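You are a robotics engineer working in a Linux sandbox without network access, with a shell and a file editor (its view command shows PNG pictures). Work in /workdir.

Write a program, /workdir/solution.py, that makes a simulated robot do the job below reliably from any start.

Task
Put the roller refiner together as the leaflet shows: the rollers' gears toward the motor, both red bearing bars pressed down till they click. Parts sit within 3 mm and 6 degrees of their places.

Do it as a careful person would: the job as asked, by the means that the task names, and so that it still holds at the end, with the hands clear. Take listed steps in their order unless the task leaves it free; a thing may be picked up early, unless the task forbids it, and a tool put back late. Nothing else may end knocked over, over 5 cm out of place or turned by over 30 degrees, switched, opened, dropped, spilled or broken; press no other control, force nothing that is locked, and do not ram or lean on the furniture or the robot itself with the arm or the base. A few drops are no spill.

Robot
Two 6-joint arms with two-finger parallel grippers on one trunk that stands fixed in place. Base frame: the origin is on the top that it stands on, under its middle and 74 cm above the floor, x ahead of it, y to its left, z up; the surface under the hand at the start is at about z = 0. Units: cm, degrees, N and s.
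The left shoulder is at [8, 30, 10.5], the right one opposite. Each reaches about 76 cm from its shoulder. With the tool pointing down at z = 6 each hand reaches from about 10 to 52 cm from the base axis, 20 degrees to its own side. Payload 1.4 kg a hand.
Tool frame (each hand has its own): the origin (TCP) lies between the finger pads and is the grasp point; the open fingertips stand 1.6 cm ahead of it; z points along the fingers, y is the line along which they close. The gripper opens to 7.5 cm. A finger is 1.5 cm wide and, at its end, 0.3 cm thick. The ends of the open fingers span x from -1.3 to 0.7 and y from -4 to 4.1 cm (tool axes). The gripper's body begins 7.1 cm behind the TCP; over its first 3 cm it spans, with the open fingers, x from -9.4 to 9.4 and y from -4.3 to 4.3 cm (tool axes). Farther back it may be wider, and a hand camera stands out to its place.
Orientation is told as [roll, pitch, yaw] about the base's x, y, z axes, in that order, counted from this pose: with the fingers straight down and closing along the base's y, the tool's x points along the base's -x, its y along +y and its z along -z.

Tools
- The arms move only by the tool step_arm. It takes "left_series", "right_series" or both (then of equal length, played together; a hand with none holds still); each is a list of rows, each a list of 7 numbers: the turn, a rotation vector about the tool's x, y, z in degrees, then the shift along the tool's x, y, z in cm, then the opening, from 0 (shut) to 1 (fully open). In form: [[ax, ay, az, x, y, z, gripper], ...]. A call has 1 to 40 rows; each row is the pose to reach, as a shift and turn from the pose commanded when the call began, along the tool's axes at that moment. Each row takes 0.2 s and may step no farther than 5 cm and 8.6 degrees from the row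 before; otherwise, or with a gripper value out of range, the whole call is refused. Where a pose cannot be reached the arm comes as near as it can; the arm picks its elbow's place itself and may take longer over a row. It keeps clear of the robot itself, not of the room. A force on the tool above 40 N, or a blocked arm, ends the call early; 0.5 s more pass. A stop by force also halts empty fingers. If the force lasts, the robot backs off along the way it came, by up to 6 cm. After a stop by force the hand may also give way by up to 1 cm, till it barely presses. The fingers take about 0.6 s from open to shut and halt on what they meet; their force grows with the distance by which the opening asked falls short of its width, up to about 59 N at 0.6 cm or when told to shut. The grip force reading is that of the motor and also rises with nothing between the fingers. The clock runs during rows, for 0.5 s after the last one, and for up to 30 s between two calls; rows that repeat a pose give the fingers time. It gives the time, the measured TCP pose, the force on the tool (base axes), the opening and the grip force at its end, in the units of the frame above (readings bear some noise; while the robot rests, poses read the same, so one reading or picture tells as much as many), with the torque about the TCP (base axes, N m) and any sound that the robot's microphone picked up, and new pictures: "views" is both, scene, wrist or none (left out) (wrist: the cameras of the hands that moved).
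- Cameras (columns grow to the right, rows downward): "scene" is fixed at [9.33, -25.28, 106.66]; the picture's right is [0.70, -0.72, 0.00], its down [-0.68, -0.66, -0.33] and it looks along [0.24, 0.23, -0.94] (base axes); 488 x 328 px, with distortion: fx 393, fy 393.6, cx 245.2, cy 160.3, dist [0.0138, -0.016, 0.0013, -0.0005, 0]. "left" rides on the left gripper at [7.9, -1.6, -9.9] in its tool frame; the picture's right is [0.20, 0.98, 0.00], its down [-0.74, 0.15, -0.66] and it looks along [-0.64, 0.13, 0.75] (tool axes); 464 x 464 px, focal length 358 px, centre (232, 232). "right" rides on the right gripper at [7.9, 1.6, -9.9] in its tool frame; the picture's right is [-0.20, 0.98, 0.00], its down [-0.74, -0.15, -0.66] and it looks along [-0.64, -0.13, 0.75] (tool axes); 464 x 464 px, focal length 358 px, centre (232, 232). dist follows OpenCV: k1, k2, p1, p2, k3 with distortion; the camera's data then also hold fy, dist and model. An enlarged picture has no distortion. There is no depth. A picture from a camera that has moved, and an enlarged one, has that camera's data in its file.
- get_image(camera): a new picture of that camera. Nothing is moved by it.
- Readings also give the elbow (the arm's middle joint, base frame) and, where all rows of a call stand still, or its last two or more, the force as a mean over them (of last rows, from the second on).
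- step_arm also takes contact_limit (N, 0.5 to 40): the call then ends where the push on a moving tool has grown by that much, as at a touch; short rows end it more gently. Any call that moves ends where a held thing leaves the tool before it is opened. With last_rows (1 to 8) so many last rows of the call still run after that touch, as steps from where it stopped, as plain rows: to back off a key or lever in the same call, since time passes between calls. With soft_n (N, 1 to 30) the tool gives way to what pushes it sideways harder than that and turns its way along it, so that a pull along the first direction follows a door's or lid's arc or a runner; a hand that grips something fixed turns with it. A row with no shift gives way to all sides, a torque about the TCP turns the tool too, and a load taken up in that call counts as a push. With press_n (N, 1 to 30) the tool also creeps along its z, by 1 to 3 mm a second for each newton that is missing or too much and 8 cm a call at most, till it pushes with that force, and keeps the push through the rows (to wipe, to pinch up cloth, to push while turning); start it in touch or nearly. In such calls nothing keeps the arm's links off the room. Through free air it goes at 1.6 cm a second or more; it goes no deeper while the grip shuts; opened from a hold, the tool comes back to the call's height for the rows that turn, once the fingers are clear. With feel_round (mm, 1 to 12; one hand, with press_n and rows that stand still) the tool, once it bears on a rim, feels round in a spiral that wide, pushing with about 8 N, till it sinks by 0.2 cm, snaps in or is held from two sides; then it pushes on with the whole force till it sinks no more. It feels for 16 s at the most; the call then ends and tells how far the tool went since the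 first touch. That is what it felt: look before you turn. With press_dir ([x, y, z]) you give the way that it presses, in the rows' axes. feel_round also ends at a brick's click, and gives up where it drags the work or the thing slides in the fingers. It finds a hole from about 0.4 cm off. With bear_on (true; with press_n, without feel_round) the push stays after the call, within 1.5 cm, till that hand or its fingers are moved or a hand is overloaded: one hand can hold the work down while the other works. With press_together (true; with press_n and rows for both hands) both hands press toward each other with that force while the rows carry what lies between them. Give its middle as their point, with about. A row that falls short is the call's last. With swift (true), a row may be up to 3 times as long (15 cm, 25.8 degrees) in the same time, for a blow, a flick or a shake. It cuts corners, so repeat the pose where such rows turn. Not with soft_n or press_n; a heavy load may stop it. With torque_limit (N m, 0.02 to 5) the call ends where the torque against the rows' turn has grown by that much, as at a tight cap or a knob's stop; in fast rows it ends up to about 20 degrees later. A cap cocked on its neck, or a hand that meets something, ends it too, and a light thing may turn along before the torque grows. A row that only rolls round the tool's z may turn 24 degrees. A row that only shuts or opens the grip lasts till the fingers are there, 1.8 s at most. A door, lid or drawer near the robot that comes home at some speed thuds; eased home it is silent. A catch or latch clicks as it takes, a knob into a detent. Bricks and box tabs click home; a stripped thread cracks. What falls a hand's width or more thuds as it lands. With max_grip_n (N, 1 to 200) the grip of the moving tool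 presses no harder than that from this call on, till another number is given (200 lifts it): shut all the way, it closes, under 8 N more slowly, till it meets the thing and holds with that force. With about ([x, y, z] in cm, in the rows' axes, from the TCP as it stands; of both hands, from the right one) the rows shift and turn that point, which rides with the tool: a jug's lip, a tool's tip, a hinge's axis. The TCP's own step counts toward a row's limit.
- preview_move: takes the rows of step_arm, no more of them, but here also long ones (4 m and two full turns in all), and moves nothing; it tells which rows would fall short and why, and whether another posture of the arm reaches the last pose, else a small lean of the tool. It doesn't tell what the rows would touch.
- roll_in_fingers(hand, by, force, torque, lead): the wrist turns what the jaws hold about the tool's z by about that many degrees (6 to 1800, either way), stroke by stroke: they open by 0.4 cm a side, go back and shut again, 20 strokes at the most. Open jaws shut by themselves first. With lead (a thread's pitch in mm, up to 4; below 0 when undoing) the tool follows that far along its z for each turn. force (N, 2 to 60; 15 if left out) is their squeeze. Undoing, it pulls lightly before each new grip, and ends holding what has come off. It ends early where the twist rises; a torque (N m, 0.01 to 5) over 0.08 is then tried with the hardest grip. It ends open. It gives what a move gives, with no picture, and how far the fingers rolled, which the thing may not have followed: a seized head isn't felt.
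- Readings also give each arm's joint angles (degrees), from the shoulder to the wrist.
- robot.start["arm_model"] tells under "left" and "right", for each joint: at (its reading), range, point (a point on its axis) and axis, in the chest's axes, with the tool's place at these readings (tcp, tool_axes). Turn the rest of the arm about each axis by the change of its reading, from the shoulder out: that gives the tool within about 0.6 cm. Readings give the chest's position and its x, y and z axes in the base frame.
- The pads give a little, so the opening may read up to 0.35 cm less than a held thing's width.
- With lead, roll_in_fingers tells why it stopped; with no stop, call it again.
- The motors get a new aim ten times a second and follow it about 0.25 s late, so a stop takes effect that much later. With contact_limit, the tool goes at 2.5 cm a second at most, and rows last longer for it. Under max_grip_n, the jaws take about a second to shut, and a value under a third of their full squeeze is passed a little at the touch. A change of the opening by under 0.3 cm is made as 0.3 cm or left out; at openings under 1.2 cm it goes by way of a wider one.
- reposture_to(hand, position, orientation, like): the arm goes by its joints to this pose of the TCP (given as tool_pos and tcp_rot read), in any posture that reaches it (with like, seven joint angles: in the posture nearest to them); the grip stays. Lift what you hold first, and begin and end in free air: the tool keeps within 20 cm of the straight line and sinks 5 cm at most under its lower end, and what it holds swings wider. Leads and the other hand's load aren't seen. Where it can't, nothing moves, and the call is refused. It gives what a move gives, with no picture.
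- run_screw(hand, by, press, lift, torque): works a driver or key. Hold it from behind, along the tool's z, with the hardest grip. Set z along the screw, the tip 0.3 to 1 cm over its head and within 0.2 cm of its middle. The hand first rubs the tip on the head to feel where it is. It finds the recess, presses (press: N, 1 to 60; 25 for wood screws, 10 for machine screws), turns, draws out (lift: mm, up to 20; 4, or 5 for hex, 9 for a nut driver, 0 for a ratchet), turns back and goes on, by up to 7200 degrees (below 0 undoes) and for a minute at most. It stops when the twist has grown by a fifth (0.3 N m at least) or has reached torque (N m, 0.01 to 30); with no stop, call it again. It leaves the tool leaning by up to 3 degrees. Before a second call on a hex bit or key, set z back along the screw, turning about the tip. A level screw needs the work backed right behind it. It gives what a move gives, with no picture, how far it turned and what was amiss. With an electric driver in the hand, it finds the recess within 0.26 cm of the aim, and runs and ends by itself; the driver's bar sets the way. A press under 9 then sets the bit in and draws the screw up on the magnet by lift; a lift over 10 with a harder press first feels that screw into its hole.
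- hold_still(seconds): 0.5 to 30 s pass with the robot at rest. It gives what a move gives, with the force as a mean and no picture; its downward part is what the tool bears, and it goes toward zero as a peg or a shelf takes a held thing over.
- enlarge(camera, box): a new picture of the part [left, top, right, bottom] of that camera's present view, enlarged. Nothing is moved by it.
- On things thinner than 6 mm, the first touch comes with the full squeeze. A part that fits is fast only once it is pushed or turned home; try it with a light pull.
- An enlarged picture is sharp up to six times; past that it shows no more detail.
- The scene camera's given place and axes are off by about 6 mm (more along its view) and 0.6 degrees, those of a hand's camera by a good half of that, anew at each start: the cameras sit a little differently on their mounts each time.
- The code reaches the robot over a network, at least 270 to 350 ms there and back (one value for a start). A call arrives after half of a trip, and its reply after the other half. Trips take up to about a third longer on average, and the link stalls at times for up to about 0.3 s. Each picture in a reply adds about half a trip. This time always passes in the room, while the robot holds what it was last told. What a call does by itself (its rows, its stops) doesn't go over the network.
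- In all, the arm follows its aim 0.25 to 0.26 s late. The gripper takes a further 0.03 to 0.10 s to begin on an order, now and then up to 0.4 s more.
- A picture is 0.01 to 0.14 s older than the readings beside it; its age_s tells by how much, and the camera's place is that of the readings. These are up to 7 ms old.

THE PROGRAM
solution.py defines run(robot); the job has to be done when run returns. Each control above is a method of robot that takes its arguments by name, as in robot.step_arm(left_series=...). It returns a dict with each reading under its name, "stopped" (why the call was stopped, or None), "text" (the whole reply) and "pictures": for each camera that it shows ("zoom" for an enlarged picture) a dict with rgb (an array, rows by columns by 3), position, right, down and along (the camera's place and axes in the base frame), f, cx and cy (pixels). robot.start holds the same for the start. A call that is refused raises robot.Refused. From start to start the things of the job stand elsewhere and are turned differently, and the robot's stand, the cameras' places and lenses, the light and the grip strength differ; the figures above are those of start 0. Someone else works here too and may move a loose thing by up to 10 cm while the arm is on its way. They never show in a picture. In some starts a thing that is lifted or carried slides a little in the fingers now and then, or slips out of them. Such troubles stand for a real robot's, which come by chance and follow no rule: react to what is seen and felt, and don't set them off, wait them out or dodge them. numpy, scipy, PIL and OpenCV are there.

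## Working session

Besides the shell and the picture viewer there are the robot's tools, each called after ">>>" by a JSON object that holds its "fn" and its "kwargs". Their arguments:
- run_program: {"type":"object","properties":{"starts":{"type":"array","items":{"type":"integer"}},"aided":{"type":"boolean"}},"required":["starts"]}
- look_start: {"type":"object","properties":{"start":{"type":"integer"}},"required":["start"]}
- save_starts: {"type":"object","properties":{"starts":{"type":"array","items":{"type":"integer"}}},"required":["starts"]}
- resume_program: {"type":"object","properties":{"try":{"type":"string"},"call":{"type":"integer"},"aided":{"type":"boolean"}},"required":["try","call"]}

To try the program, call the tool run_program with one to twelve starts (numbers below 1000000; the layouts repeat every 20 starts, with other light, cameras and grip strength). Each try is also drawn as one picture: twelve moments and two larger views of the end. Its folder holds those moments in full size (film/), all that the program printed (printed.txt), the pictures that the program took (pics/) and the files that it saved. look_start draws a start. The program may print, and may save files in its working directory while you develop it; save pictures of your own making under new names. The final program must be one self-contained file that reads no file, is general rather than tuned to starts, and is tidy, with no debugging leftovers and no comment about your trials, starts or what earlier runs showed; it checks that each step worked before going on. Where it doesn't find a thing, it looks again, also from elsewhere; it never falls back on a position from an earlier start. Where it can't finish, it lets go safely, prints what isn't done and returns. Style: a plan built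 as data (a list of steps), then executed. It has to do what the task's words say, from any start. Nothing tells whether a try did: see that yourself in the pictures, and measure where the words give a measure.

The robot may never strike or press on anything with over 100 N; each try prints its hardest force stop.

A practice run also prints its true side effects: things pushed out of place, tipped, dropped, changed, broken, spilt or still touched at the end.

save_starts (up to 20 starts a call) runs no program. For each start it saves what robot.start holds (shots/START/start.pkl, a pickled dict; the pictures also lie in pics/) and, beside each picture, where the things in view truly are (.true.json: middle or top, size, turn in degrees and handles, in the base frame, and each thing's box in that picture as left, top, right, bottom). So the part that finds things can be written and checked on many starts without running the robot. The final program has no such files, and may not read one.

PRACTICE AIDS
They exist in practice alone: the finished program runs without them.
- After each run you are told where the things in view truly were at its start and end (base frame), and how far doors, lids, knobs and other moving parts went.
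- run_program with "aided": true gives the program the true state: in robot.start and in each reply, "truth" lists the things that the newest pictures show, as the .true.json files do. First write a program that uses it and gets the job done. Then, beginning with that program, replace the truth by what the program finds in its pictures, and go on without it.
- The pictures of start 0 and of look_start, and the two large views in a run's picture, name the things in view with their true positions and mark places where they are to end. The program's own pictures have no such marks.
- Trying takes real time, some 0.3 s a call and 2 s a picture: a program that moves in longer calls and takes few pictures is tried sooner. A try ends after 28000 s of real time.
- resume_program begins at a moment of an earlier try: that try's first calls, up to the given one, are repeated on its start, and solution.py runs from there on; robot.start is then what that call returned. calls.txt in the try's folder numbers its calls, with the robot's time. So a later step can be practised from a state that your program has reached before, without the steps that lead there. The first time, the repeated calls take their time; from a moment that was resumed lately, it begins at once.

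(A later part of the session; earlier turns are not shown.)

```bash
cd /workdir && cat dev/src/55_parts.py dev/src/60_cell.py
```

```text
# ------------------------------------------------------------------- parts

@dataclass(eq=False)
class Grip:
    """The tool's pose in a part's frame, the width between the pads, and how much it is shunned."""
    tool: np.ndarray
    width: float
    cost: float = 0.0


def grips(width, closing, approach, points, cost=0.0, pitches=(-35, -20, 0, 20, 35)):
    """Grips whose pads meet the part at (x, y, z, extra cost), leaning about the closing line."""
    axes = [np.c_[np.cross(y, approach), y, approach] for y in (np.array(closing), -np.array(closing))]
    return [Grip(pose(R, point) @ spin(Y, pitch) @ shift(z=PAD - TIP), width, cost + extra)
            for *point, extra in points for R in axes for pitch in pitches]


@dataclass(eq=False)
class Kind:
    """What is known of a kind of part.

    paint, patch, patch_size: its telling colour, and where and how wide that is on it.
    rests: how it may lie, each with the turn after which it looks the same.
    alike: the turns that leave it as it is.
    gates: the heights over its seat at which it is about to enter something.
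    """
    name: str
    shape: Shape
    paint: str
    patch: tuple
    patch_size: float
    rests: list
    alike: np.ndarray
    gates: tuple
    grips: list


ALONG_X, ALONG_Y, ALONG_Z, FROM_ABOVE = (1, 0, 0), (0, 1, 0), (0, 0, 1), (0, 0, -1)
END_FOR_END = spin(Z, np.array([0, 180]))
PAN = Kind(
    "pan", pan_shape(), "steel", (0, 0, 0.8), 8, [(np.eye(4), 180)], END_FOR_END, (7.3, 2.5),
    grips(0.1, ALONG_X, FROM_ABOVE, [(8.45, y, 1.2, abs(y) / 3) for y in (0, -1.5, 1.5)])
    + grips(0.1, ALONG_Y, FROM_ABOVE, [(x, 3.62, 1, 1) for x in (0, -4, 4)]))
ROLLER = Kind(
    "roller", roller_shape(), "brass", (5.5, 0, 0), 3, [(np.eye(4), 360)],
    spin(X, np.arange(0, 360, 7.5)), (4.8, 3.3),
    grips(4, ALONG_Y, FROM_ABOVE, [(x, 0, 0, abs(x - 0.4) / 2) for x in (0.4, -0.6, 1.4)]))
BAR = Kind(
    "bar", bar_shape(), "red", (0, 0, 0.3), 10,
    [(spin(X, 90), 360), (np.eye(4), 180), (spin(X, 180), 180)], END_FOR_END, (3.1,),
    grips(1.2, ALONG_Y, FROM_ABOVE, [(x, 0, 0.6, abs(x)) for x in (0, -1.2, 1.2)])
    + grips(1.1, ALONG_Z, ALONG_Y, [(x, -0.2, 0.55, abs(x) / 8) for x in (-2.05, 2.05, -5.8, 5.8)])
    + grips(1.2, ALONG_Y, ALONG_Z, [(x, 0, 0.45, 1) for x in (-2.05, 2.05, -5.8, 5.8)]))
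HOPPER = Kind(
    "hopper", hopper_shape(), "blue", (0, 0, 2.2), 6,
    [(np.eye(4), 180), (spin(Y, 63), 360), (spin(Y, 180), 180), (spin(X, 80), 360)], END_FOR_END, (2.0,),
    grips(5.4, ALONG_X, FROM_ABOVE, [(0, y, 3.4, abs(y) / 2) for y in (0, -1.2, 1.2)])
    + grips(0.3, ALONG_Y, FROM_ABOVE, [(x, 3.35, 3.6, 1.5) for x in (0, -1.2, 1.2)],
            pitches=(-50, -35, -20, 0, 20, 35, 50))
    + grips(0.3, ALONG_X, FROM_ABOVE, [(2.55, y, 3.5, 1.5) for y in (0, -1.8, 1.8)])
    + grips(7, ALONG_Y, ALONG_X, [(-1.7, 0, 3.2, 2)], pitches=np.arange(-75, 76, 15))
    + grips(5.4, ALONG_X, ALONG_Y, [(0, -2.2, 3.4, 2)]))
CHUTE = Kind(
    "chute", chute_shape(), "steel", (0.3, 0, 0.7), 6,
    [(spin(Y, -21), 360), (np.eye(4), 360), (spin(Y, 137), 360), (spin(Y, 180), 360)],
    np.eye(4)[None], (2.3,),
    grips(0.2, ALONG_Y, FROM_ABOVE, [(x, y, z, extra) for y in (-3.65, 3.65) for x, z, extra in
                                     ((-1.3, 2.1, 0.3), (1.6, 1.3, 0), (0.3, 2.3, 0.6), (2.3, 0.6, 0.3))],
          pitches=(-50, -35, -20, 0, 20, 35, 50)))


@dataclass(eq=False)
class Part:
    """One part. Its pose is None while it is lost or in a hand; its seat is set once it sits."""
    kind: Kind
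    pose: np.ndarray = None
    seat: np.ndarray = None
    last: np.ndarray = None


def patches(kind, views, points, taken):
    """The places on a grid that have the most of a kind's paint around them, one by one."""
    paint, count = mosaic(views, lambda view: view.paint(kind.paint), points)
    paint *= np.minimum(count, 1)
    for shape, T in taken:
        paint[shape.distance(carry(inv(T), points), 1) < 0.7] = 0
    step = points[1, 0, X] - points[0, 0, X]
    amount = cv2.GaussianBlur(paint, (0, 0), 0.35 * kind.patch_size / step)
    while amount.max() > 0.04:
        place = points[np.unravel_index(amount.argmax(), amount.shape)]
        amount[norm(points - place, axis=-1) < 1.5 + 0.5 * kind.patch_size] = 0
        yield place


def recognise(kind, place, views, others):
    """The best fit of a part whose patch of paint is near a place."""
    def merit(view):
        eye = view.camera[:3, 3]
        shown = view.shows(place + box((-3, 0, 3), (-3, 0, 3), [0]) * kind.shape.radius / 5, others)
        return shown.mean() ** 2 * (eye[Z] - place[Z]) / norm(eye - place) ** 2

    views = [view for view in sorted(views, key=merit, reverse=True)[:4] if merit(view) > 0.002]
    fits = []
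    for view in views[:2]:
        scale = view.focal / norm(view.camera[:3, 3] - place)
        step = min(np.degrees(9 / (scale * kind.shape.radius)), 15)
        for rest, period in kind.rests:
            lift = 0.7 - carry(rest, kind.shape.corners)[:, Z].min()
            patch = carry(rest, [kind.patch])[0]
            poses = (shift(*place[:2], lift) @ spin(Z, np.arange(0, period, step)) @ shift(*-patch[:2]) @ rest)
            for _, T in view.search(kind.shape, poses, 3.5 * scale, others)[:3]:
                fits.append(track([view], kind.shape, T, leeway((6, 6, 5), 1), others))
    fits = [track(views, kind.shape, fit.pose, leeway(4, 0.6), others)
            for fit in sorted(fits, key=lambda fit: -fit.worth)[:8]]
    return max(fits, key=lambda fit: fit.worth, default=Fit(np.eye(4)))


# ---------------------------------------------------------------- the cell

TABLE = Shape([(box((-15, 80), (-100, 70), (-20, 0)), "table")], gap=20)
POLE = Shape([(lathe(Z, (0, 0), [(0, 4.5), (7, 4.5)], 12), "black"),
              (lathe(Z, (0, 0), [(7, 3), (90, 3)], 8), "black")], gap=1)
MOUNTS = Shape([(solid, "black") for y in (-30, 30) for solid in (
    lathe(Z, (6, y), [(0, 5), (14, 5)], 12), box((2.2, 9.8), (y - 10.2, y + 10.2), (0, 0.6)))], gap=1)
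# The room that the leaflet takes up behind its foot, where its place is known and where it isn't.
LEAFLET, BACKDROP = (Shape([(prism(Y, (-y, y), [(-1.2, -1), (13.6, 28), (40, 28), (40, -1)]), "paper")], gap=2)
                     for y in (25, 40))
ENVELOPE = Shape([(box((-5.2, 5.2), (-7, 7), (0, PIN_TOP)), "cream"),
                  (box((-6, 12.2), (-11.3, 10), (0, 8.3)), "cream")], gap=2)
LOOSE_TOP = 6.3
PARKED = np.array([35, -25, 95, 70, 0, 0.0])
LINK_BALLS = 12


class Cell:
    """The robot's surroundings, as far as they are known, and safe ways through them."""

    def __init__(self, robot):
        self.robot, self.random = robot, np.random.default_rng(0)
        self.arms = [Arm(robot, "left"), Arm(robot, "right")]
        self.refiner, self.leaflet = None, (BACKDROP, shift(x=45))
        self.parts, self.shunned = [], collections.Counter()

    def other(self, arm):
        return self.arms[arm is self.arms[0]]

    def lying(self, without=None):
        return [(part.kind.shape, part.pose) for part in self.parts
                if part is not without and part.pose is not None]

    def scenery(self, without=None):
        """What may hide a part from a camera."""
        return ([(REFINER, self.refiner), (BOARD, shift(z=-0.3) @ self.refiner),
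                 (POLE, np.eye(4)), (MOUNTS, np.eye(4))] + self.lying(without))

    def obstacles(self, without=None):
        """What a hand must not touch. The supports lie a little low, as the fingertips may graze them."""
        return self.scenery(without) + [(TABLE, shift(z=-0.3)), self.leaflet]

    def zones(self):
        """What an arm keeps out of when it travels."""
        if self.refiner is None:
            return [(TABLE, shift(z=12.5)), self.leaflet]
        tall = [(shape, T) for shape, T in self.lying() if carry(T, shape.corners)[:, Z].max() > LOOSE_TOP]
        return [(TABLE, shift(z=LOOSE_TOP)), self.leaflet, (ENVELOPE, self.refiner)] + tall

    def gaps(self, arm, postures, only_links=False):
        """For each posture, the gap from the arm to each thing that it must not touch, itself included."""
        centres, radii = arm.balls(postures)
        last = LINK_BALLS if only_links else len(radii)
        spans = norm(centres[:, LINK_BALLS:, None] - centres[:, None, :4], axis=-1) - radii[:4]
        columns = [spans.min(2) - radii[LINK_BALLS:], (MOUNTS.distance(centres, 8) - radii)[:, 4:last]]
        columns += [(shape.distance(carry(inv(T), centres), 8) - radii)[:, 2:last]
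                    for shape, T in self.zones() + [(TABLE, np.eye(4)), (POLE, np.eye(4))]]
        return np.stack([column.min(1) for column in columns], axis=1)

    def route(self, arm, goal, margin=2.5):
        """Postures that lead to a goal. The margin may be less only near both ends."""
        others, other_radii = self.other(arm).balls(self.other(arm).q)

        def gaps(postures):
            centres, radii = arm.balls(postures)
            spans = (cdist(centres.reshape(-1, 3), others) - other_radii).min(1)
            return np.c_[self.gaps(arm, postures), (spans.reshape(centres.shape[:2]) - radii).min(1)]

        def free(postures):
            away = cdist(arm.tool(postures)[:, :3, 3], end_tools)
            needed = np.minimum((end_gaps + 0.3 * away[..., None]).min(1), margin) - 0.2
            return (gaps(postures) > needed).all(1) & (slack(postures) >= min(slack(ends).min(), 0) - 1)

        def open_way(a, b):
            return free(np.linspace(a, b, int(np.abs(a - b).max() / 1.5) + 2)).all()

        ends = np.array([arm.q, goal])
        end_gaps, end_tools = gaps(ends), arm.tool(ends)[:, :3, 3]
        if open_way(*ends):
            return ends[1:]
        for count in (150, 600, 1200):
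            mix = self.random.choice([0, 0, 0.3, 0.5, 0.7, 1, 1], (count, 1))
            scatter = self.random.normal(size=(count, 6)) * self.random.choice([3, 6, 12, 30], (count, 1))
            nodes = ends[0] + mix * (ends[1] - ends[0]) + scatter + [0, -5, 0, 0, 0, 0]
            nodes = np.vstack([ends, nodes[free(nodes)]])
            lengths = cdist(nodes, nodes, w=[1, 1, 1, 0.5, 0.5, 0.2]) ** 1.2 + 15
            checked = {}
            while len(checked) < count:
                before = dijkstra(lengths, indices=1, return_predecessors=True)[1]
                if before[0] < 0:
                    break
                chain = [0]
                while chain[-1] != 1:
                    chain.append(before[chain[-1]])
                for a, b in zip(chain, chain[1:]):
                    if (a, b) not in checked:
                        checked[a, b] = open_way(nodes[a], nodes[b])
                    if not checked[a, b]:
                        lengths[a, b] = lengths[b, a] = 0
                        break
                else:
                    return nodes[chain[1:]]
        raise NoWay(f"the {arm.name} arm finds no free way")

    def travel(self, arm, goal):
        arm.sweep(self.route(arm, goal))

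    def park(self, arm):
        goal = PARKED * [arm.side, 1, 1, 1, 1, 1]
        if np.abs(arm.q - goal).max() > 3:
            self.travel(arm, goal)

    def viewpoints(self, arm, target, distances, count):
        """Safe postures in which the camera sees a point beside the fingers."""
        def basis(z, hint):
            x = unit(np.cross(hint, z))
            return np.stack([x, np.cross(z, x), z], axis=-1)

        random = self.random
        line = unit(np.c_[random.normal(size=(count, 2)) * 0.5, -np.ones(count)])
        ray = unit(random.uniform((-0.25, -0.42, 1), (0.25, -0.27, 1), (count, 3)))
        R = basis(line, random.normal(size=(count, 3))) @ np.swapaxes(basis(ray, (0, 1, 0)), 1, 2)
        postures = arm.solve(pose(R, target - line * random.uniform(*distances, (count, 1))) @ inv(arm.mount))
        postures = postures[slack(postures) > 2][:200]
        return postures[self.gaps(arm, postures).min(1) > 3] if len(postures) else postures

    def in_sight(self, arm, postures, points):
        """For each posture, which points the camera sees well, past the fingers."""
        cameras = arm.tool(postures) @ arm.mount
        local = carry(inv(cameras), points)
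        pixels = local[..., :2] / np.maximum(local[..., 2:], 1) * FOCAL + IMAGE / 2
        free = sample(cv2.erode(free_pixels(arm.mount, arm.opening), np.ones((13, 13)), borderValue=0), pixels)
        distance = norm(local, axis=-1)
        steep = cameras[:, None, Z, 3] - points[:, Z] > 0.6 * distance
        seen = (free > 0.5) & (local[..., 2] > 5) & steep & (distance < 56)
        walls = [(POLE, np.eye(4)), (MOUNTS, np.eye(4))]
        walls += [] if self.refiner is None else [(ENVELOPE, self.refiner)]
        for row, camera in zip(seen, cameras):
            row[row] = ~hidden_by(walls, camera[:3, 3], points[row])
        return seen

    def picture(self, arm):
        return View(arm, self.robot.get_image(camera=arm.name)["pictures"][arm.name])

    def picture_from(self, arm, posture):
        """A list of the one view from there; it is empty where the arm finds no way."""
        try:
            self.travel(arm, posture)
        except NoWay:
            return []
        return [self.picture(arm)]

    def look_at(self, arm, target, distances, count):
        """Views of a point from postures that differ as much as they can."""
        self.park(self.other(arm))
        postures = self.viewpoints(arm, target, distances, 6000)
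        if not len(postures):
            return []
        chosen, views = [postures[cdist(postures, [arm.q]).argmin()]], []
        while len(chosen) < count:
            chosen.append(postures[cdist(postures, chosen).min(1).argmax()])
        while chosen:
            views += self.picture_from(arm, chosen.pop(cdist(chosen, [arm.q]).argmin()))
        return views

    def scan(self, points, times):
        """Takes pictures until each point was seen so many times, as far as the arms can."""
        views, wanted = [], np.full(len(points), times)
        for arm in sorted(self.arms, key=lambda arm: -arm.side * points[:, Y].mean()):
            own = (points[:, Y] * arm.side >= 0) & (wanted > 0)
            if own.sum() <= len(points) / 10:
                continue
            self.park(self.other(arm))
            targets = points[own][self.random.choice(own.sum(), 24)]
            postures = np.vstack([self.viewpoints(arm, target, (28, 45), 800) for target in targets])
            if not len(postures):
                continue
            seen = self.in_sight(arm, postures, points) & (points[:, Y] * arm.side > -8)
            eyes = (arm.tool(postures) @ arm.mount)[:, :3, 3]
            while True:
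                worth = seen @ wanted ** 2 / (1 + np.abs(postures - arm.q).max(1) / 400)
                best = np.argmax(worth)
                if worth[best] < min(5, len(points) / 10):
                    break
                for view in self.picture_from(arm, postures[best]):
                    views.append(view)
                    wanted = np.maximum(wanted - seen[best], 0)
                seen[norm(eyes - eyes[best], axis=1) < 7] = False
        return views


def work_area():
    """Points on the table where parts may lie."""
    points = box(np.arange(2, 60, 4), np.arange(-66, 48, 4), [1])
    reach = np.hypot(points[:, X] - 6, np.abs(points[:, Y]) - 30)
    return points[(reach > 9) & (reach < 62) & (POLE.distance(points) > 2)]
```

```bash
cd /workdir && cat dev/src/65_survey.py dev/src/70_planner.py
```

```text
# ---------------------------------------------------------- finding things

SURE, LIKELY = 10, 5.5


def survey(cell):
    """Calibrates the cameras and arms on the refiner, and finds the leaflet and the parts."""
    cell.refiner = None
    for arm in cell.arms:
        arm.resync(arm.solve(shift(z=2) @ arm.tool()))
        cell.park(arm)
    views = cell.scan(work_area(), 2)
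    guesses = find_board(views)
    target = np.mean([carry(T, [REFINER.middle])[0] for T in guesses], axis=0)
    close = [view for arm in cell.arms[::-1] for view in cell.look_at(arm, target, (24, 36), 5)]
    views += close
    for arm in cell.arms:
        calibrate_mount(arm, [view for view in views if view.arm is arm])
    for reach in (70, 20):
        for view in close:
            view.update()
        fits, guess = max((([sight_refiner(view, T, reach) for view in close], T) for T in guesses),
                          key=lambda entry: sum(fit.score for fit in entry[0]))
        sightings = [(view, inv(view.camera) @ fit.pose) for view, fit in zip(close, fits) if fit.score > 0.25]
        if min(sum(view.arm is arm for view, _ in sightings) for arm in cell.arms) < 3:
            raise Setback("the refiner isn't seen well")
        guesses = [calibrate(cell.arms, sightings, guess)]
    for view in views:
        view.update()
    cell.refiner, foot = guesses[0], find_leaflet(views, guesses[0])
    cell.leaflet = (BACKDROP, cell.refiner @ shift(x=18.5)) if foot is None else (LEAFLET, foot)
    cell.parts = [Part(kind) for kind in (ROLLER, ROLLER, ROLLER, BAR, BAR, HOPPER, PAN, CHUTE)]
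    for part in cell.parts:
        spot(cell, part, views)


def nearest_arm(cell, point):
    return cell.arms[int(point[Y] < 0)]


def spot(cell, part, views):
    """Looks for a part in some views, and takes a closer look where these leave a doubt."""
    kind, others, best = part.kind, cell.scenery(part), Fit(None)
    area = grid((-4, cell.refiner[X, 3] + 25), (-72, 54), 0.5, 3.5 if kind is ROLLER else 1.8)
    for place in itertools.islice(patches(kind, views, area, others[2:]), 8):
        best = max(best, recognise(kind, place, views, others), key=lambda fit: fit.worth)
        if best.worth > SURE:
            break
    if LIKELY / 2 < best.worth <= SURE:
        place = carry(best.pose, [kind.patch])[0]
        best = recognise(kind, place, views + cell.look_at(nearest_arm(cell, place), place, (20, 28), 2), others)
    part.pose = best.pose if best.worth > LIKELY else None


def find(cell, part):
    """Looks for a lost part round where it last was, and then everywhere."""
    area = work_area()
    near = [] if part.last is None else [area[norm(area[:, :2] - part.last[:2], axis=1) < 15]]
    for points in near + [area]:
        spot(cell, part, cell.scan(points, 2))
        if part.pose is not None:
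            return
    raise Setback(f"the {part.kind.name} isn't to be seen")


def lose(part, T, why):
    part.pose, part.seat, part.last = None, None, T[:3, 3]
    raise Setback(f"the {part.kind.name} {why}")


def sight_part(view, part, T, others):
    """A part's pose in a view from close by, where it is about as expected."""
    turns = pose(p=T[:3, 3]) @ spin(Z, np.array([0, -5, 5])) @ pose(T[:3, :3])
    fit = sight(view, part.kind.shape, turns, 30, leeway(3, 0.4), others)
    if fit.worth < LIKELY:
        lose(part, T, "isn't where it was")
    return fit.pose


def sight_load(cell, arm, view):
    """Measures how a part sits in the fingers, which it may have slid in or left."""
    part, tool = arm.load, arm.tool(view.q)
    shape, expected = part.kind.shape, tool @ inv(arm.hold.tool)
    freedom = leeway((1.5, 6, 1.5), (0.4, 0.12, 0.4), tool)
    fit = track([view], shape, expected, freedom, reach=16)
    if fit.score < 0.3:
        pitch, depth = (a.ravel() for a in np.meshgrid(np.arange(-45, 46, 5), (-0.4, 0, 0.4)))
        guesses = tool @ shift(z=TIP - PAD + depth) @ spin(Y, pitch) @ shift(z=PAD - TIP) @ inv(arm.hold.tool)
        fit = max(fit, sight(view, shape, guesses, 40, freedom), key=lambda fit: fit.worth)
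    if fit.worth < LIKELY / 2:
        arm.load = None
        lose(part, expected, "isn't in the fingers")
    arm.hold = Grip(inv(fit.pose) @ tool, arm.hold.width)


def seat_error(kind, T, seat):
    """How far a pose is from a seat, and the angle to the nearest of its alike poses."""
    distances, angles = apart(seat @ kind.alike, T, kind.shape.middle)
    return distances[angles.argmin()], angles.min()


def inspect(cell, part, views):
    """Fits a part that is on the refiner, with each view set right by the refiner in it."""
    anchored = []
    for view in views:
        fit = sight_refiner(view, cell.refiner, 20, cell.lying())
        if fit.worth > LIKELY:
            view.camera = cell.refiner @ inv(fit.pose) @ view.camera
            view.fingers = hand(view.camera @ inv(view.arm.mount), view.opening)[:2]
            anchored.append(view)
    return track(anchored, part.kind.shape, part.pose, leeway(3, 0.3), cell.scenery(part), 16)


# ---------------------------------------------------------- choosing grips

PICK_LIFT, CLEAR_HEIGHT, MEETING_BACK, HAND_OVER_COST = 6.5, 13.5, 6.0, 8


def back_off(tool):
    """The tool's pose when it has backed out along its own axis, clear of what lies about."""
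    distance = (CLEAR_HEIGHT - tool[..., Z, 3]) / np.maximum(-tool[..., Z, Z], 0.5)
    return tool @ shift(z=-np.clip(distance, 2.5, 7.5))


def openings(grip):
    return np.unique(np.clip(grip.width + np.array([0.8, 1.4, 2.4]), 1.3, FULL_OPENING))[::-1]


def cost_of_room(degrees):
    return np.where(degrees > 1.5, (np.maximum(12 - degrees, 0) / 7) ** 2, np.inf)


def cost_of_gap(gap):
    return (max(0.8 - gap, 0) / 0.3) ** 2 if gap > 0.05 else np.inf


@dataclass
class Stance:
    """How a hand stands at a site: which of the part's alike poses it takes, and how wide it opens."""
    cost: float = np.inf
    pose: np.ndarray = None
    opening: float = 0.0


class Site:
    """A pose of a part, at which a hand is to take it up or set it down, straight up or down."""

    def __init__(self, cell, part, T, lift):
        self.cell, self.shape, self.lift = cell, part.kind.shape, lift
        self.poses, self.obstacles = T @ part.kind.alike, cell.obstacles(part)
        self.stance = functools.cache(self.stance)

    def postures(self, arm, tools):
        return arm.solve(np.array([tools, back_off(tools), shift(z=self.lift) @ tools]))

    def strain(self, arm, grip):
        """What the arm's limits and the hand's lean cost, for each of the alike poses."""
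        tools = self.poses @ grip.tool
        lean = np.degrees(np.arccos(np.clip(-tools[:, Z, Z], -1, 1)))
        return cost_of_room(slack(self.postures(arm, tools)).min(0)) + (lean / 50) ** 2

    def stance(self, arm, grip):
        best, strain = Stance(), self.strain(arm, grip)
        for k in np.argsort(strain):
            if strain[k] >= best.cost:
                break
            tool = self.poses[k] @ grip.tool
            gap = clearance(hand(tool, grip.width), self.obstacles, 0.8)
            if strain[k] + cost_of_gap(gap) >= best.cost:
                continue
            for height in (1.5, self.lift / 2, self.lift):
                gap = clearance(hand(shift(z=height) @ tool, grip.width), self.obstacles, gap)
            gap = min(gap, self.cell.gaps(arm, self.postures(arm, tool), only_links=True).min() / 2)
            way_in = between(tool, back_off(tool), [0, 0.15, 0.5, 1])
            for opening in openings(grip):
                if strain[k] + cost_of_gap(gap) >= best.cost:
                    break
                hands = [solid for T in way_in for solid in hand(T, opening)]
                least = clearance(hands, self.obstacles + [(self.shape, self.poses[k])], gap)
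                if strain[k] + cost_of_gap(least) < best.cost:
                    best = Stance(strain[k] + cost_of_gap(least), self.poses[k], opening)
        return best

    def options(self, arm, kind):
        """The grips that work here, as (cost, grip), the best first."""
        costs = [(grip.cost + self.cell.shunned[arm, grip] + self.stance(arm, grip).cost, grip)
                 for grip in kind.grips]
        return sorted((entry for entry in costs if entry[0] < np.inf), key=lambda entry: entry[0])


def seat_site(cell, part, seat):
    """The site of a seat; the part comes down from a height at which it clears the pins."""
    lift = PIN_TOP + 1.2 - carry(seat, part.kind.shape.corners)[:, Z].min()
    return Site(cell, part, shift(z=0.2) @ cell.refiner @ seat, lift)


@dataclass
class Meeting:
    """Where the giving arm holds a part out, and how the other takes it."""
    cost: float = np.inf
    posture: np.ndarray = None
    grip: Grip = None
    tool: np.ndarray = None


@functools.cache
def meeting_postures(cell, arm):
    """Postures in which an arm can hold a part out in front of the trunk, and what they cost."""
    count = 40000
    tools = pose(Rotation.random(count, cell.random).as_matrix(),
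                 cell.random.uniform((15, -16, 14), (32, 16, 26), (count, 3)))
    postures = arm.solve(np.array([tools, tools @ shift(z=-MEETING_BACK)]))
    room = slack(postures).min(0)
    keep = np.flatnonzero(room > 5)
    keep = keep[np.minimum(*(cell.gaps(arm, q[keep]).min(1) for q in postures)) > 3]
    return postures[0, keep], cost_of_room(room[keep]) + tools[keep, Z, 3] / 20


def plan_meeting(cell, giver, hold, kind, options):
    """The best hand-over from a hold to one of the other arm's (cost, grip) options."""
    taker, best = cell.other(giver), Meeting()
    postures, posture_costs = meeting_postures(cell, giver)
    held_out = giver.tool(postures) @ inv(hold.tool)
    backs = shift(z=-np.array([0, 1.5, 3.5, MEETING_BACK]))
    for (cost, grip), alike in itertools.product(options, kind.alike):
        if cost + 1.5 >= best.cost:
            break
        tool = alike @ grip.tool
        taking = [solid for T in tool @ backs for solid in hand(T, openings(grip)[0])]
        leaving = [solid for T in hold.tool @ backs for solid in hand(T, openings(hold)[0])]
        gap = clearance(hand(tool, grip.width), leaving, 2)
        cost += cost_of_gap(clearance(hand(hold.tool, hold.width), taking, gap) / 2.5) if gap > 0.3 else np.inf
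        if cost + 1 >= best.cost:
            continue
        reached = taker.solve(held_out @ tool @ backs[[0, -1], None])
        costs = cost + posture_costs + cost_of_room(slack(reached).min(0))
        for k in np.argsort(costs)[:40]:
            if costs[k] >= best.cost:
                break
            (a, a_radii), (b, b_radii) = giver.balls(postures[k]), taker.balls(reached[0, k])
            spans = cdist(a, b) - a_radii[:, None] - b_radii
            if min(spans[:LINK_BALLS].min(), spans[:, :LINK_BALLS].min(), cell.gaps(taker, reached[:, k]).min()) > 3:
                best = Meeting(costs[k], postures[k], grip, tool)
    return best


def onward_options(cell, arm, kind, site):
    """The grips from which an arm can pass a part on to the other arm, for that one to seat it."""
    options = site.options(cell.other(arm), kind)
    costs = [(grip.cost + plan_meeting(cell, arm, grip, kind, options[:6]).cost, grip) for grip in kind.grips]
    return sorted((entry for entry in costs if entry[0] < np.inf), key=lambda entry: entry[0])


@dataclass
class Pick:
    cost: float = np.inf
    part: Part = None
    arm: Arm = None
    grip: Grip = None
    stance: Stance = None


def plan_pick(cell, part, site):
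    """The arm, grip and stance with which to pick a part up for a seat's site."""
    kind, lying = part.kind, Site(cell, part, part.pose, PICK_LIFT)
    pairs = [(grip.cost + cell.shunned[arm, grip], arm, grip) for arm in cell.arms for grip in kind.grips]
    best, choice = np.inf, None
    bounds = [cost + lying.strain(arm, grip).min() + site.strain(arm, grip).min() for cost, arm, grip in pairs]
    for k in np.argsort(bounds):
        cost, arm, grip = pairs[k]
        if bounds[k] < best and cost + site.stance(arm, grip).cost < best:
            cost += site.stance(arm, grip).cost + lying.stance(arm, grip).cost
            if cost < best:
                best, choice = cost, (arm, grip)
    if best > HAND_OVER_COST + 3:
        picks = [(cost + HAND_OVER_COST, arm, grip) for arm in cell.arms for cost, grip in lying.options(arm, kind)]
        for cost, arm, grip in sorted(picks, key=lambda entry: entry[0]):
            if cost + 2 < best:
                cost += plan_meeting(cell, arm, grip, kind, site.options(cell.other(arm), kind)).cost
                if cost < best:
                    best, choice = cost, (arm, grip)
    return Pick(best, part, *choice, lying.stance(*choice)) if choice else Pick()
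```

```bash
cd /workdir && cat dev/src/80_skills.py dev/src/90_plan.py dev/devrun.py dev/show.py py; cat tmp/t18.py; cat dev/data.py
```

```text
# ------------------------------------------------------------------ skills

def close_in(cell, arm, part, T, grip, others):
    """Steers an open hand onto a part by its camera, from where it stands backed off, and shuts it."""
    arm.way_out = arm.tool()
    for back in (apart(arm.tool(), T @ grip.tool)[0], 2.6):
        arm.settle(T @ grip.tool @ shift(z=-back), 0.3)
        seen = sight_part(cell.picture(arm), part, T, others)
        distance, angle = apart(T, seen, grip.tool[:3, 3])
        if part.pose is not None:
            part.pose = seen
            if distance > 1 or angle > 8:
                raise Setback(f"the {part.kind.name} lies a little differently")
        T = seen
    arm.settle(T @ grip.tool @ shift(z=-2.6), 0.08)
    for back in (1.6, 0.7, 0):
        arm.approach(T @ grip.tool @ shift(z=-back))
    hold, opening = Grip(inv(T) @ arm.tool(), grip.width), arm.jaws
    arm.set_jaws(0)
    if not -0.45 < arm.opening - grip.width < 0.3:
        cell.shunned[arm, grip] += 2
        arm.set_jaws(opening)
        raise Setback(f"the fingers didn't close on the {part.kind.name} as they should")
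    return hold


def pick_up(cell, pick):
    part, arm, grip, stance = pick.part, pick.arm, pick.grip, pick.stance
    cell.park(cell.other(arm))
    arm.jaws, part.pose = stance.opening, stance.pose
    cell.shunned[arm, grip] += 1
    cell.travel(arm, arm.solve(back_off(part.pose @ grip.tool)))
    arm.hold = close_in(cell, arm, part, part.pose, grip, cell.scenery(part))
    cell.shunned[arm, grip] -= 1
    arm.load, part.pose, part.seat = part, None, None
    arm.way_out = shift(z=PICK_LIFT) @ arm.tool()
    arm.withdraw()
    sight_load(cell, arm, cell.picture(arm))


def hand_over(cell, giver, site):
    """Passes a part to the other hand, in a grip with which that one can seat it."""
    part, taker = giver.load, cell.other(giver)
    meeting = plan_meeting(cell, giver, giver.hold, part.kind, site.options(taker, part.kind))
    if meeting.posture is None:
        raise Setback(f"there is no way to pass the {part.kind.name} on")
    cell.park(taker)
    cell.travel(giver, meeting.posture)
    sight_load(cell, giver, cell.picture(giver))
    T, grip = giver.tool() @ inv(giver.hold.tool), Grip(meeting.tool, meeting.grip.width)
    taker.jaws = openings(grip)[0]
    cell.travel(taker, taker.solve(T @ grip.tool @ shift(z=-MEETING_BACK)))
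    taker.hold = close_in(cell, taker, part, T, grip, giver.solids()[:4])
    taker.load, taker.way_out, giver.load = part, None, None
    giver.way_out = giver.tool() @ shift(z=-MEETING_BACK)
    giver.set_jaws(openings(giver.hold)[0])
    giver.withdraw()
    cell.park(giver)
    sight_load(cell, taker, cell.picture(taker))


def insert(cell, arm, site):
    """Brings a held part over its seat, lines it up by the camera at each gate, and lowers it."""
    def tool_at(height):
        return shift(z=height) @ refiner @ seat @ arm.hold.tool

    kind, stance, refiner = arm.load.kind, site.stance(arm, arm.hold), cell.refiner
    seat = inv(refiner) @ shift(z=-0.2) @ stance.pose
    cell.park(cell.other(arm))
    cell.travel(arm, arm.solve(tool_at(site.lift)))
    for height in (site.lift, *kind.gates):
        tolerance = 0.15 if height == site.lift else 0.06
        for _ in range(4):
            arm.settle(tool_at(height), tolerance)
            view = cell.picture(arm)
            sight_load(cell, arm, view)
            fit = sight_refiner(view, refiner, 25, cell.lying() + arm.solids()[4:])
            if fit.worth < LIKELY:
                raise Setback("the refiner isn't seen well")
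            refiner = fit.pose
            distance, angle = apart(arm.tool(), tool_at(height))
            if distance < 5 * tolerance and angle < 2:
                break
        arm.settle(tool_at(height), tolerance)
        arm.way_out = tool_at(site.lift)
    lag = arm.lag.copy()
    for height in np.linspace(height, -0.3, int(height / 0.45) + 2)[1:]:
        arm.approach(tool_at(height))
        left = (arm.tool() @ inv(tool_at(0)) @ refiner @ seat)[Z, 3] - (refiner @ seat)[Z, 3]
        if left - height > 0.35:
            break
    arm.lag = lag
    return stance, left


def let_go(arm, opening):
    part = arm.load
    part.pose, arm.load = arm.tool() @ inv(arm.hold.tool), None
    arm.way_out = back_off(arm.tool())
    arm.set_jaws(opening)
    arm.withdraw()


def press(arm, force):
    """Pushes straight down with a force; tells whether something clicked."""
    arm.send(np.array([arm.aim] * 8), press_n=force, press_dir=(arm.tool()[:3, :3].T @ FROM_ABOVE).tolist())
    arm.aim = arm.read
    return "click" in arm.heard


def fit_part(cell, kind, seat):
    """Picks up a part of that kind, regrips it where need be, and sets it into its seat."""
    arm = next((arm for arm in cell.arms if arm.load), None)
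    if arm is None:
        loose = [part for part in cell.parts if part.kind is kind and part.seat is None]
        for part in loose:
            if part.pose is None:
                find(cell, part)
        pick = min((plan_pick(cell, part, seat_site(cell, part, seat)) for part in loose),
                   key=lambda pick: pick.cost)
        if pick.arm is None:
            raise Setback(f"there is no way to grip the {kind.name}")
        pick_up(cell, pick)
        arm = pick.arm
    part = arm.load
    site = seat_site(cell, part, seat)
    if site.stance(arm, arm.hold).cost > HAND_OVER_COST + 6:
        hand_over(cell, arm, site)
        arm = cell.other(arm)
    stance, left = insert(cell, arm, site)
    if left > (0.9 if kind is BAR else 0.4):
        raise Setback(f"the {kind.name} sticks {left:.1f} cm over its seat")
    if kind is BAR:
        print("click", press(arm, 25), arm.heard)
    let_go(arm, stance.opening)
    arm.resync(arm.q)
    part.pose = cell.refiner @ seat @ kind.alike[apart(cell.refiner @ seat @ kind.alike, part.pose)[1].argmin()]
    fit = inspect(cell, part, [cell.picture(arm)])
    print(kind.name, "left", left, "error", seat_error(kind, fit.pose, cell.refiner @ seat), fit.score, fit.worth)
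    part.seat = seat


# -------------------------------------------------------------------- plan

ACROSS = spin(Z, 90)
PLAN = [
    ("look over the table", survey, ()),
    ("set the pan between the walls", fit_part, (PAN, shift(z=1.3) @ ACROSS)),
    ("lay a roller into the chute's end slots", fit_part, (ROLLER, shift(y=-SLOT_PITCH, z=5.6))),
    ("lay a roller into the middle slots", fit_part, (ROLLER, shift(z=5.6))),
    ("lay a roller into the last slots", fit_part, (ROLLER, shift(y=SLOT_PITCH, z=5.6))),
    ("click a bar onto the motor's wall", fit_part, (BAR, shift(x=WALL_X, z=WALL_TOP) @ ACROSS)),
    ("click a bar onto the front wall", fit_part, (BAR, shift(x=-WALL_X, z=WALL_TOP) @ ACROSS)),
    ("set the hopper on the tall pins", fit_part, (HOPPER, shift(y=SLOT_PITCH / 2, z=7.75) @ ACROSS)),
    ("set the chute on the low pins", fit_part, (CHUTE, shift(y=-9.2, z=4.6) @ inv(ACROSS))),
]
ATTEMPTS = 3


def carry_out(cell, action, arguments):
    """Does a step, trying again after each setback; tells whether it is done."""
    for _ in range(ATTEMPTS):
        try:
            for arm in cell.arms:
                arm.withdraw()
            action(cell, *arguments)
            return True
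        except (Setback, cell.robot.Refused) as setback:
            print("  setback:", setback)
    return False


def run(robot):
    cell = Cell(robot)
    for k, (text, action, arguments) in enumerate(PLAN):
        print("Step:", text)
        if not carry_out(cell, action, arguments):
            print("Not done:", "; ".join(step[0] for step in PLAN[k:]))
            return
    for arm in cell.arms:
        cell.park(arm)
"""dev instrumentation: runs main with a trace (trace.txt) and records of the fits (log.pkl)"""
import sys,time,traceback,functools,builtins,pickle
import numpy as np, wrap
np.set_printoptions(precision=2,suppress=True,linewidth=220)
def shapes(m):
    d={k:v for k,v in vars(m).items() if isinstance(v,m.Shape)};d.update({k:v.shape for k,v in vars(m).items() if isinstance(v,m.Kind)});d['F-1']=m.FINGERS[-1];d['F1']=m.FINGERS[1];return d
def run(robot,m,body=None):
    r=wrap.Logger(robot);tr=open('trace.txt','w');recs=[];N={id(v):k for k,v in shapes(m).items()};state={'depth':0}
    def say(*a):builtins.print(f'[{len(r.log)-1}]',*a,file=tr,flush=True)
    def both(*a):builtins.print(*a);say('##',*a)
    m.print=both
    pic=m.Cell.picture
    def picture(c,arm):
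        v=pic(c,arm);v.index=len(r.log)-1;state['cell']=c;return v
    m.Cell.picture=picture
    track=m.track;last=[]
    def track2(views,shape,T,freedom,others=(),reach=8,**k):
        f=track(views,shape,T,freedom,others,reach,**k);last.append((f,views,shape,T,others));return f
    m.track=track2
    def rec(tag,f,views,shape,T,others):
        recs.append(dict(tag=tag,views=[(v.index,v.arm.name,v.camera,v.arm.mount,v.opening) for v in views],shape=N[id(shape)],guess=T,pose=f.pose,score=f.score,worth=f.worth,others=[(N[id(s)],P) for s,P in others]))
        cam=views[0].camera if views else np.eye(4);d=m.carry(f.pose,[shape.middle])[0]-m.carry(T,[shape.middle])[0]
        say(f'   fit#{len(recs)-1} {tag} {N[id(shape)]} score {f.score:.2f} worth {f.worth:.1f} moved',d,m.turn_of(f.pose@m.inv(T)).round(1))
    def fitted(name):
        g=getattr(m,name)
        def h(*a,**k):
            top=state['depth']==0;state['depth']+=1
            if top:last.clear()
            try:return g(*a,**k)
            finally:
                state['depth']-=1
                if top and last:
                    same=[x for x in last if x[2] is last[-1][2] and len(x[1])==len(last[-1][1])];b=max(same,key=lambda x:x[0].worth);rec(name,b[0],b[1],b[2],same[0][3],b[4])
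        setattr(m,name,h)
    for n in('sight_refiner','sight_part','sight_load','inspect','recognise'):fitted(n)
    ap=m.Arm.approach
    def approach(a,T,*x,**k):
        d0=m.apart(a.tool(),T)[0]
        try:ap(a,T,*x,**k)
        finally:say(f'  {a.name[0]} go {d0:.2f} to',T[:3,3],'err',a.tool()[:3,3]-T[:3,3],f'{m.apart(a.tool(),T)[1]:.2f}deg F',a.force.round(),'lag',a.lag[0],a.lag[1])
    m.Arm.approach=approach
    def traced(obj,name,fmt):
        g=getattr(obj,name)
        def h(*a,**k):
            t=time.process_time();out=g(*a,**k);say(name,fmt(out,*a),f'{time.process_time()-t:.1f}s');return out
        setattr(obj,name,h)
    traced(m.Cell,'travel',lambda o,c,a,q:f'{a.name} to {a.tool(q)[:3,3]} qerr {a.q-q}')
    traced(m.Arm,'set_jaws',lambda o,a,w:f'{a.name} {w:.2f} -> {a.opening:.2f}')
    traced(m,'plan_pick',lambda o,*a:f'{o.cost:.1f} {o.arm.name} g{o.part.kind.grips.index(o.grip)} open {o.stance.opening:.1f} part {o.part.pose[:3,3]}' if o.arm else 'none')
    try:(body or m.run)(r)
    except Exception:both(traceback.format_exc())
    finally:
        c=state.get('cell')
        r.save(recs=recs,cell=c and dict(refiner=c.refiner,leaflet=(N[id(c.leaflet[0])],c.leaflet[1]),arms=[(a.offset,a.base_error,a.mount) for a in c.arms]))
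"""show.py RUN [ids or a:b] [scale] [cols]: overlays of recorded fits -> tmp/m0.png"""
from data import *
import devrun,glob
def loadrun(run):
    f=glob.glob(f'/workdir/runs/{run}')[0] if 'start' in run else glob.glob(f'/workdir/runs/{run}_*')[0]
    r=wrap.Replay(f);c=m.Cell(r);S=devrun.shapes(m);d=r.data['cell']
    c.refiner=d['refiner'];c.leaflet=(S[d['leaflet'][0]],d['leaflet'][1])
    for a,x in zip(c.arms,d['arms']):a.offset,a.base_error,a.mount=x
    return r,c,S
def mkview(r,c,index,name=None,camera=None,mount=None,opening=None):
    name=r.log[index][1]['camera'];a=c.arms[name=='right']
    if opening is None:opening=next(x[2][name+'_opening'] for x in r.log[index::-1] if isinstance(x[2],dict) and name+'_opening' in x[2])
    a.opening=opening;v=m.View(a,r.log[index][2]['pictures'][name]);v.index=index
    if camera is not None:v.camera=camera;v.fingers=m.hand(camera@m.inv(mount),opening)[:2]
    return v
def getrec(r,c,S,i):
    x=r.data['recs'][i];return [mkview(r,c,*v) for v in x['views']],S[x['shape']],x['guess'],x['pose'],[(S[n],P) for n,P in x['others']],x
if __name__=='__main__':
    r,c,S=loadrun(sys.argv[1]);ids=[]
    for t in sys.argv[2].split(','):
        ids+=list(range(*map(int,t.split(':')))) if ':' in t else [int(t)]
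    sc=float(sys.argv[3]) if len(sys.argv)>3 else 1.2;ims=[];by={}
    for i in ids:
        if i>=len(r.data['recs']):break
        V,sh,G,P,O,x=getrec(r,c,S,i)
        if V:by.setdefault(V[0].index,[]).append((V[0],sh,P,O,i,x))
    for k,L in by.items():
        v=L[0][0];im=cv2.resize(v.rgb,None,fx=sc,fy=sc,interpolation=cv2.INTER_CUBIC)
        for j,(v,sh,P,O,i,x) in enumerate(L):
            col=[(255,255,0),(0,255,255),(255,0,255)][j%3]
            for p in (v.outline(sh,P,O,1200).pixels+.5)*sc-.5:cv2.circle(im,tuple((p*16).round().astype(int)),8,col,-1,cv2.LINE_AA,4)
            cv2.putText(im,f"#{i} [{k}] {x['shape']} {x['score']:.2f}",(4,int(440*sc)-18*j),0,.5,col,1,cv2.LINE_AA)
        ims.append(Image.fromarray(im))
    sheet(ims,int(sys.argv[4]) if len(sys.argv)>4 else min(3,len(ims)))
#!/bin/bash
cd /workdir; python3 dev/build.py; PYTHONPATH=$PYTHONPATH:/workdir/dev OMP_NUM_THREADS=1 OPENBLAS_NUM_THREADS=1 exec python3 "$@"
from data import *
KN={'refiner roller':m.ROLLER,'bearing bar':m.BAR,'feed hopper':m.HOPPER,'drip pan':m.PAN,'take-off chute':m.CHUTE}
from main import shift,spin,X,Y,Z
SEATS=[(m.PAN,shift(z=1.3)@spin(Z,90))]+[(m.ROLLER,shift(y=y,z=5.6)) for y in(-4.1,0,4.1)]+[(m.BAR,shift(x=x,z=8)@spin(Z,90)) for x in(4.4,-4.4)]+[(m.HOPPER,shift(y=2.05,z=7.75)@spin(Z,90)),(m.CHUTE,shift(y=-9.2,z=4.6)@spin(Z,-90))]
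def desc(kind,g):
    p=m.carry(g.tool,[(0,0,m.TIP-m.PAD)])[0];return f'g{kind.grips.index(g)} w{g.width} at{p.round(1)} z{g.tool[:3,2].round(1)}'
def setup(s):
    c,V,C,truth=loadc(s);F=m.find_leaflet(V+C,c.refiner);c.leaflet=(m.LEAFLET,F)
    c.parts=[m.Part(KN[n],T) for n,T in pickle.load(open(f'tmp/parts{s}.pkl','rb'))]
    return c
if __name__=='__main__':
  for s in map(int,sys.argv[1:]):
    c=setup(s);print('start',s)
    for kind,seat in SEATS:
        part=[p for p in c.parts if p.kind is kind and p.seat is None][0];t=time.time()
        site=m.seat_site(c,part,seat)
        try:
            arm,g,st,cost=m.plan_pick(c,part,site);se=site.stance(arm,g)
            lean=lambda T:round(np.degrees(np.arccos(-T[2,2])))
            line=f'  {kind.name:6} {arm.name[0]} {cost:.1f} {desc(kind,g)} pick {st.cost:.1f} o{st.opening:.1f} l{lean(st.pose@g.tool)}'
            if se.cost<np.inf:line+=f' seat {se.cost:.1f} o{se.opening:.1f} l{lean(se.pose@g.tool)}'
            else:
                me=m.plan_meeting(c,arm,g,kind,site.options(c.other(arm),kind));line+=f' MEET {me.cost:.1f} {desc(kind,me.grip)} at {arm.tool(me.posture)[:3,3].round()}'
            print(line,f'{time.time()-t:.1f}s',flush=True)
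        except m.Setback as e:print('  ',kind.name,'FAIL',e,f'{time.time()-t:.1f}s')
        part.seat=seat;part.pose=c.refiner@seat
import sys,glob,pickle,time;sys.path[:0]=['/workdir/dev','/workdir/tmp']
import main as m,numpy as np,cv2,wrap
from mont import mont,Image
np.set_printoptions(precision=2,suppress=True,linewidth=200)
RUN={int(f.split('start')[1]):f for f in glob.glob('/workdir/runs/01[123]_start*')}
def load(s,folder=None):
    r=wrap.Replay(folder or RUN[s]);c=m.Cell(r);V=[];truth={}
    for n,k,rep in r.log:
        if isinstance(rep,tuple):continue
        if 'left_tool_pos' in rep:
            for a in c.arms:a.take(rep)
        for t in rep.get('truth',[]):truth[t['name'],tuple(t['centre'])]=t
        if n=='get_image':V.append(m.View(c.arms[k['camera']=='right'],rep['pictures'][k['camera']]))
    n=r.data.get('n',0)
    return c,V[:n],V[n:],list(truth.values())
def draw(v,items,others=(),scale=2,crop=None):
    im=cv2.resize(v.rgb,None,fx=scale,fy=scale,interpolation=cv2.INTER_CUBIC);allp=[]
    for i,(sh,T) in enumerate(items):
        o=v.outline(sh,T,[x for x in list(others)+list(items) if x[1] is not T],3000);allp.append(o.pixels)
        for p in (o.pixels+.5)*scale-.5:cv2.circle(im,tuple((p*16).round().astype(int)),8,[(255,255,0),(0,255,255),(255,0,255)][i%3],-1,cv2.LINE_AA,4)
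    im=Image.fromarray(im)
    if crop:
        c=(allp[0].mean(0) if len(allp[0]) else np.array([232,232]))*scale;im=im.crop((c[0]-crop,c[1]-crop,c[0]+crop,c[1]+crop))
    return im
def sheet(ims,cols=4,scale=1):mont(ims,'/workdir/tmp/m0.png',cols,scale)
def loadc(s):
    c,V,C,truth=load(s);T,A=pickle.load(open('/workdir/tmp/calib.pkl','rb'))[s];c.refiner=T
    for a,x in zip(c.arms,A):a.offset,a.base_error,a.mount=x
    for v in V+C:v.update()
    return c,V,C,truth
```

```bash
cd /workdir && ls runs/014_start0 runs/014_start0/film | head -50; ls runs/*.png 2>/dev/null | tail; cat runs/014_start0/printed.txt | head -30; cat dev/wrap.py; cat solution.py | head -70
```

```text
runs/014_start0:
calls.txt
film
film.png
log.pkl
pics
printed.txt
solution.py
trace.txt

runs/014_start0/film:
00_0s.png
01_21s.png
02_37s.png
03_70s.png
04_83s.png
05_102s.png
06_119s.png
07_144s.png
08_164s.png
09_217s.png
10_244s.png
11_283s.png
Step: look over the table
Step: set the pan between the walls
  setback: the pan isn't where it was
  setback: row 1 steps farther than a row can; nothing moved
  setback: row 1 steps farther than a row can; nothing moved
Not done: set the pan between the walls; lay a roller into the chute's end slots; lay a roller into the middle slots; lay a roller into the last slots; click a bar onto the motor's wall; click a bar onto the front wall; set the hopper on the tall pins; set the chute on the low pins
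calls 123 pics 42 real 318 cpu 23
import pickle,time,traceback,sys,os
class Logger:
    def __init__(s,robot):
        s._r=robot;s.start=robot.start;s.Refused=robot.Refused;s.log=[('start',{},robot.start)];s.t=time.time()
    def __getattr__(s,name):
        f=getattr(s._r,name)
        def call(**k):
            try:r=f(**k)
            except s.Refused as e:
                s.log.append((name,k,e.args));raise
            s.log.append((name,k,r));return r
        return call
    def save(s,**extra):
        pickle.dump(dict(log=s.log,**extra),open('log.pkl','wb'))
        print('calls',len(s.log),'pics',sum(n in('get_image','enlarge') for n,_,_ in s.log),'real',round(time.time()-s.t),'cpu',round(time.process_time()))
class Diverged(BaseException):pass
class Replay:
    class Refused(Exception):pass
    def __init__(s,folder):
        s.data=pickle.load(open(folder+'/log.pkl','rb'));s.log=s.data['log'];s.start=s.log[0][2];s.i=0
    def __getattr__(s,name):
        def call(**k):
            s.i+=1
            if s.i>=len(s.log) or s.log[s.i][0]!=name:raise Diverged(s.i)
            r=s.log[s.i][2]
            if isinstance(r,tuple):raise s.Refused(*r)
            return r
        return call
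import sys,os;sys.path.insert(0,'/workdir/dev')
import main as m, numpy as np, wrap
def run(robot):
    s0=int(os.getcwd().split('start')[-1]);mode=s0//20
    r=wrap.Logger(robot);c=m.Cell(r);a=c.arms[0];out=[];rng=np.random.default_rng(1)
    d=np.array([.2,.6,.33,.28,.27,.22]);amp=np.array([.4,.9,.6,.5,.5,.4])
    def dec(n,s=1):t=np.arange(n);return s*amp*((-1.)**t*(1-t/n))[:,None]
    try:
        for b in c.arms:b.resync(b.solve(m.shift(z=2)@b.tool()));c.park(b)
        for q in ([-60.,25,65,60,-28,-55],[-45,15,70,75,10,40],[-20,-5,100,65,0,0],[-50,30,50,70,-40,30],[-30,10,75,50,30,-80]):
            q=np.array(q,float);a.sweep([q]);a.follow(q+dec(10));T=a.tool(q);out.append([q,a.q]);old=q
            for k in range(1,7):
                q=a.solve(m.shift(z=-.5*k)@T);ramp=np.linspace(old,q,4)[1:];sg=np.clip((q-old)/.15,-1,1);alt=np.array([1,-1,1,-1])[:,None]
                if mode==0:a.follow(ramp)
                if mode==1:a.follow(ramp+d*sg)
                if mode==2:a.follow(np.vstack([ramp,q])+alt*amp*np.array([1,1,.8,.6])[:,None])
                if mode==3:a.follow(np.vstack([ramp,[q]*3])+dec(6))
                if mode==4:a.follow(np.vstack([ramp,[q]*5])+dec(8,1.3))
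                if mode==5:a.follow(np.vstack([ramp,[q]*3])+dec(6,.6)+.5*d*sg)
                out.append([q,a.q]);old=q
    finally:r.save(out=np.array(out))
```

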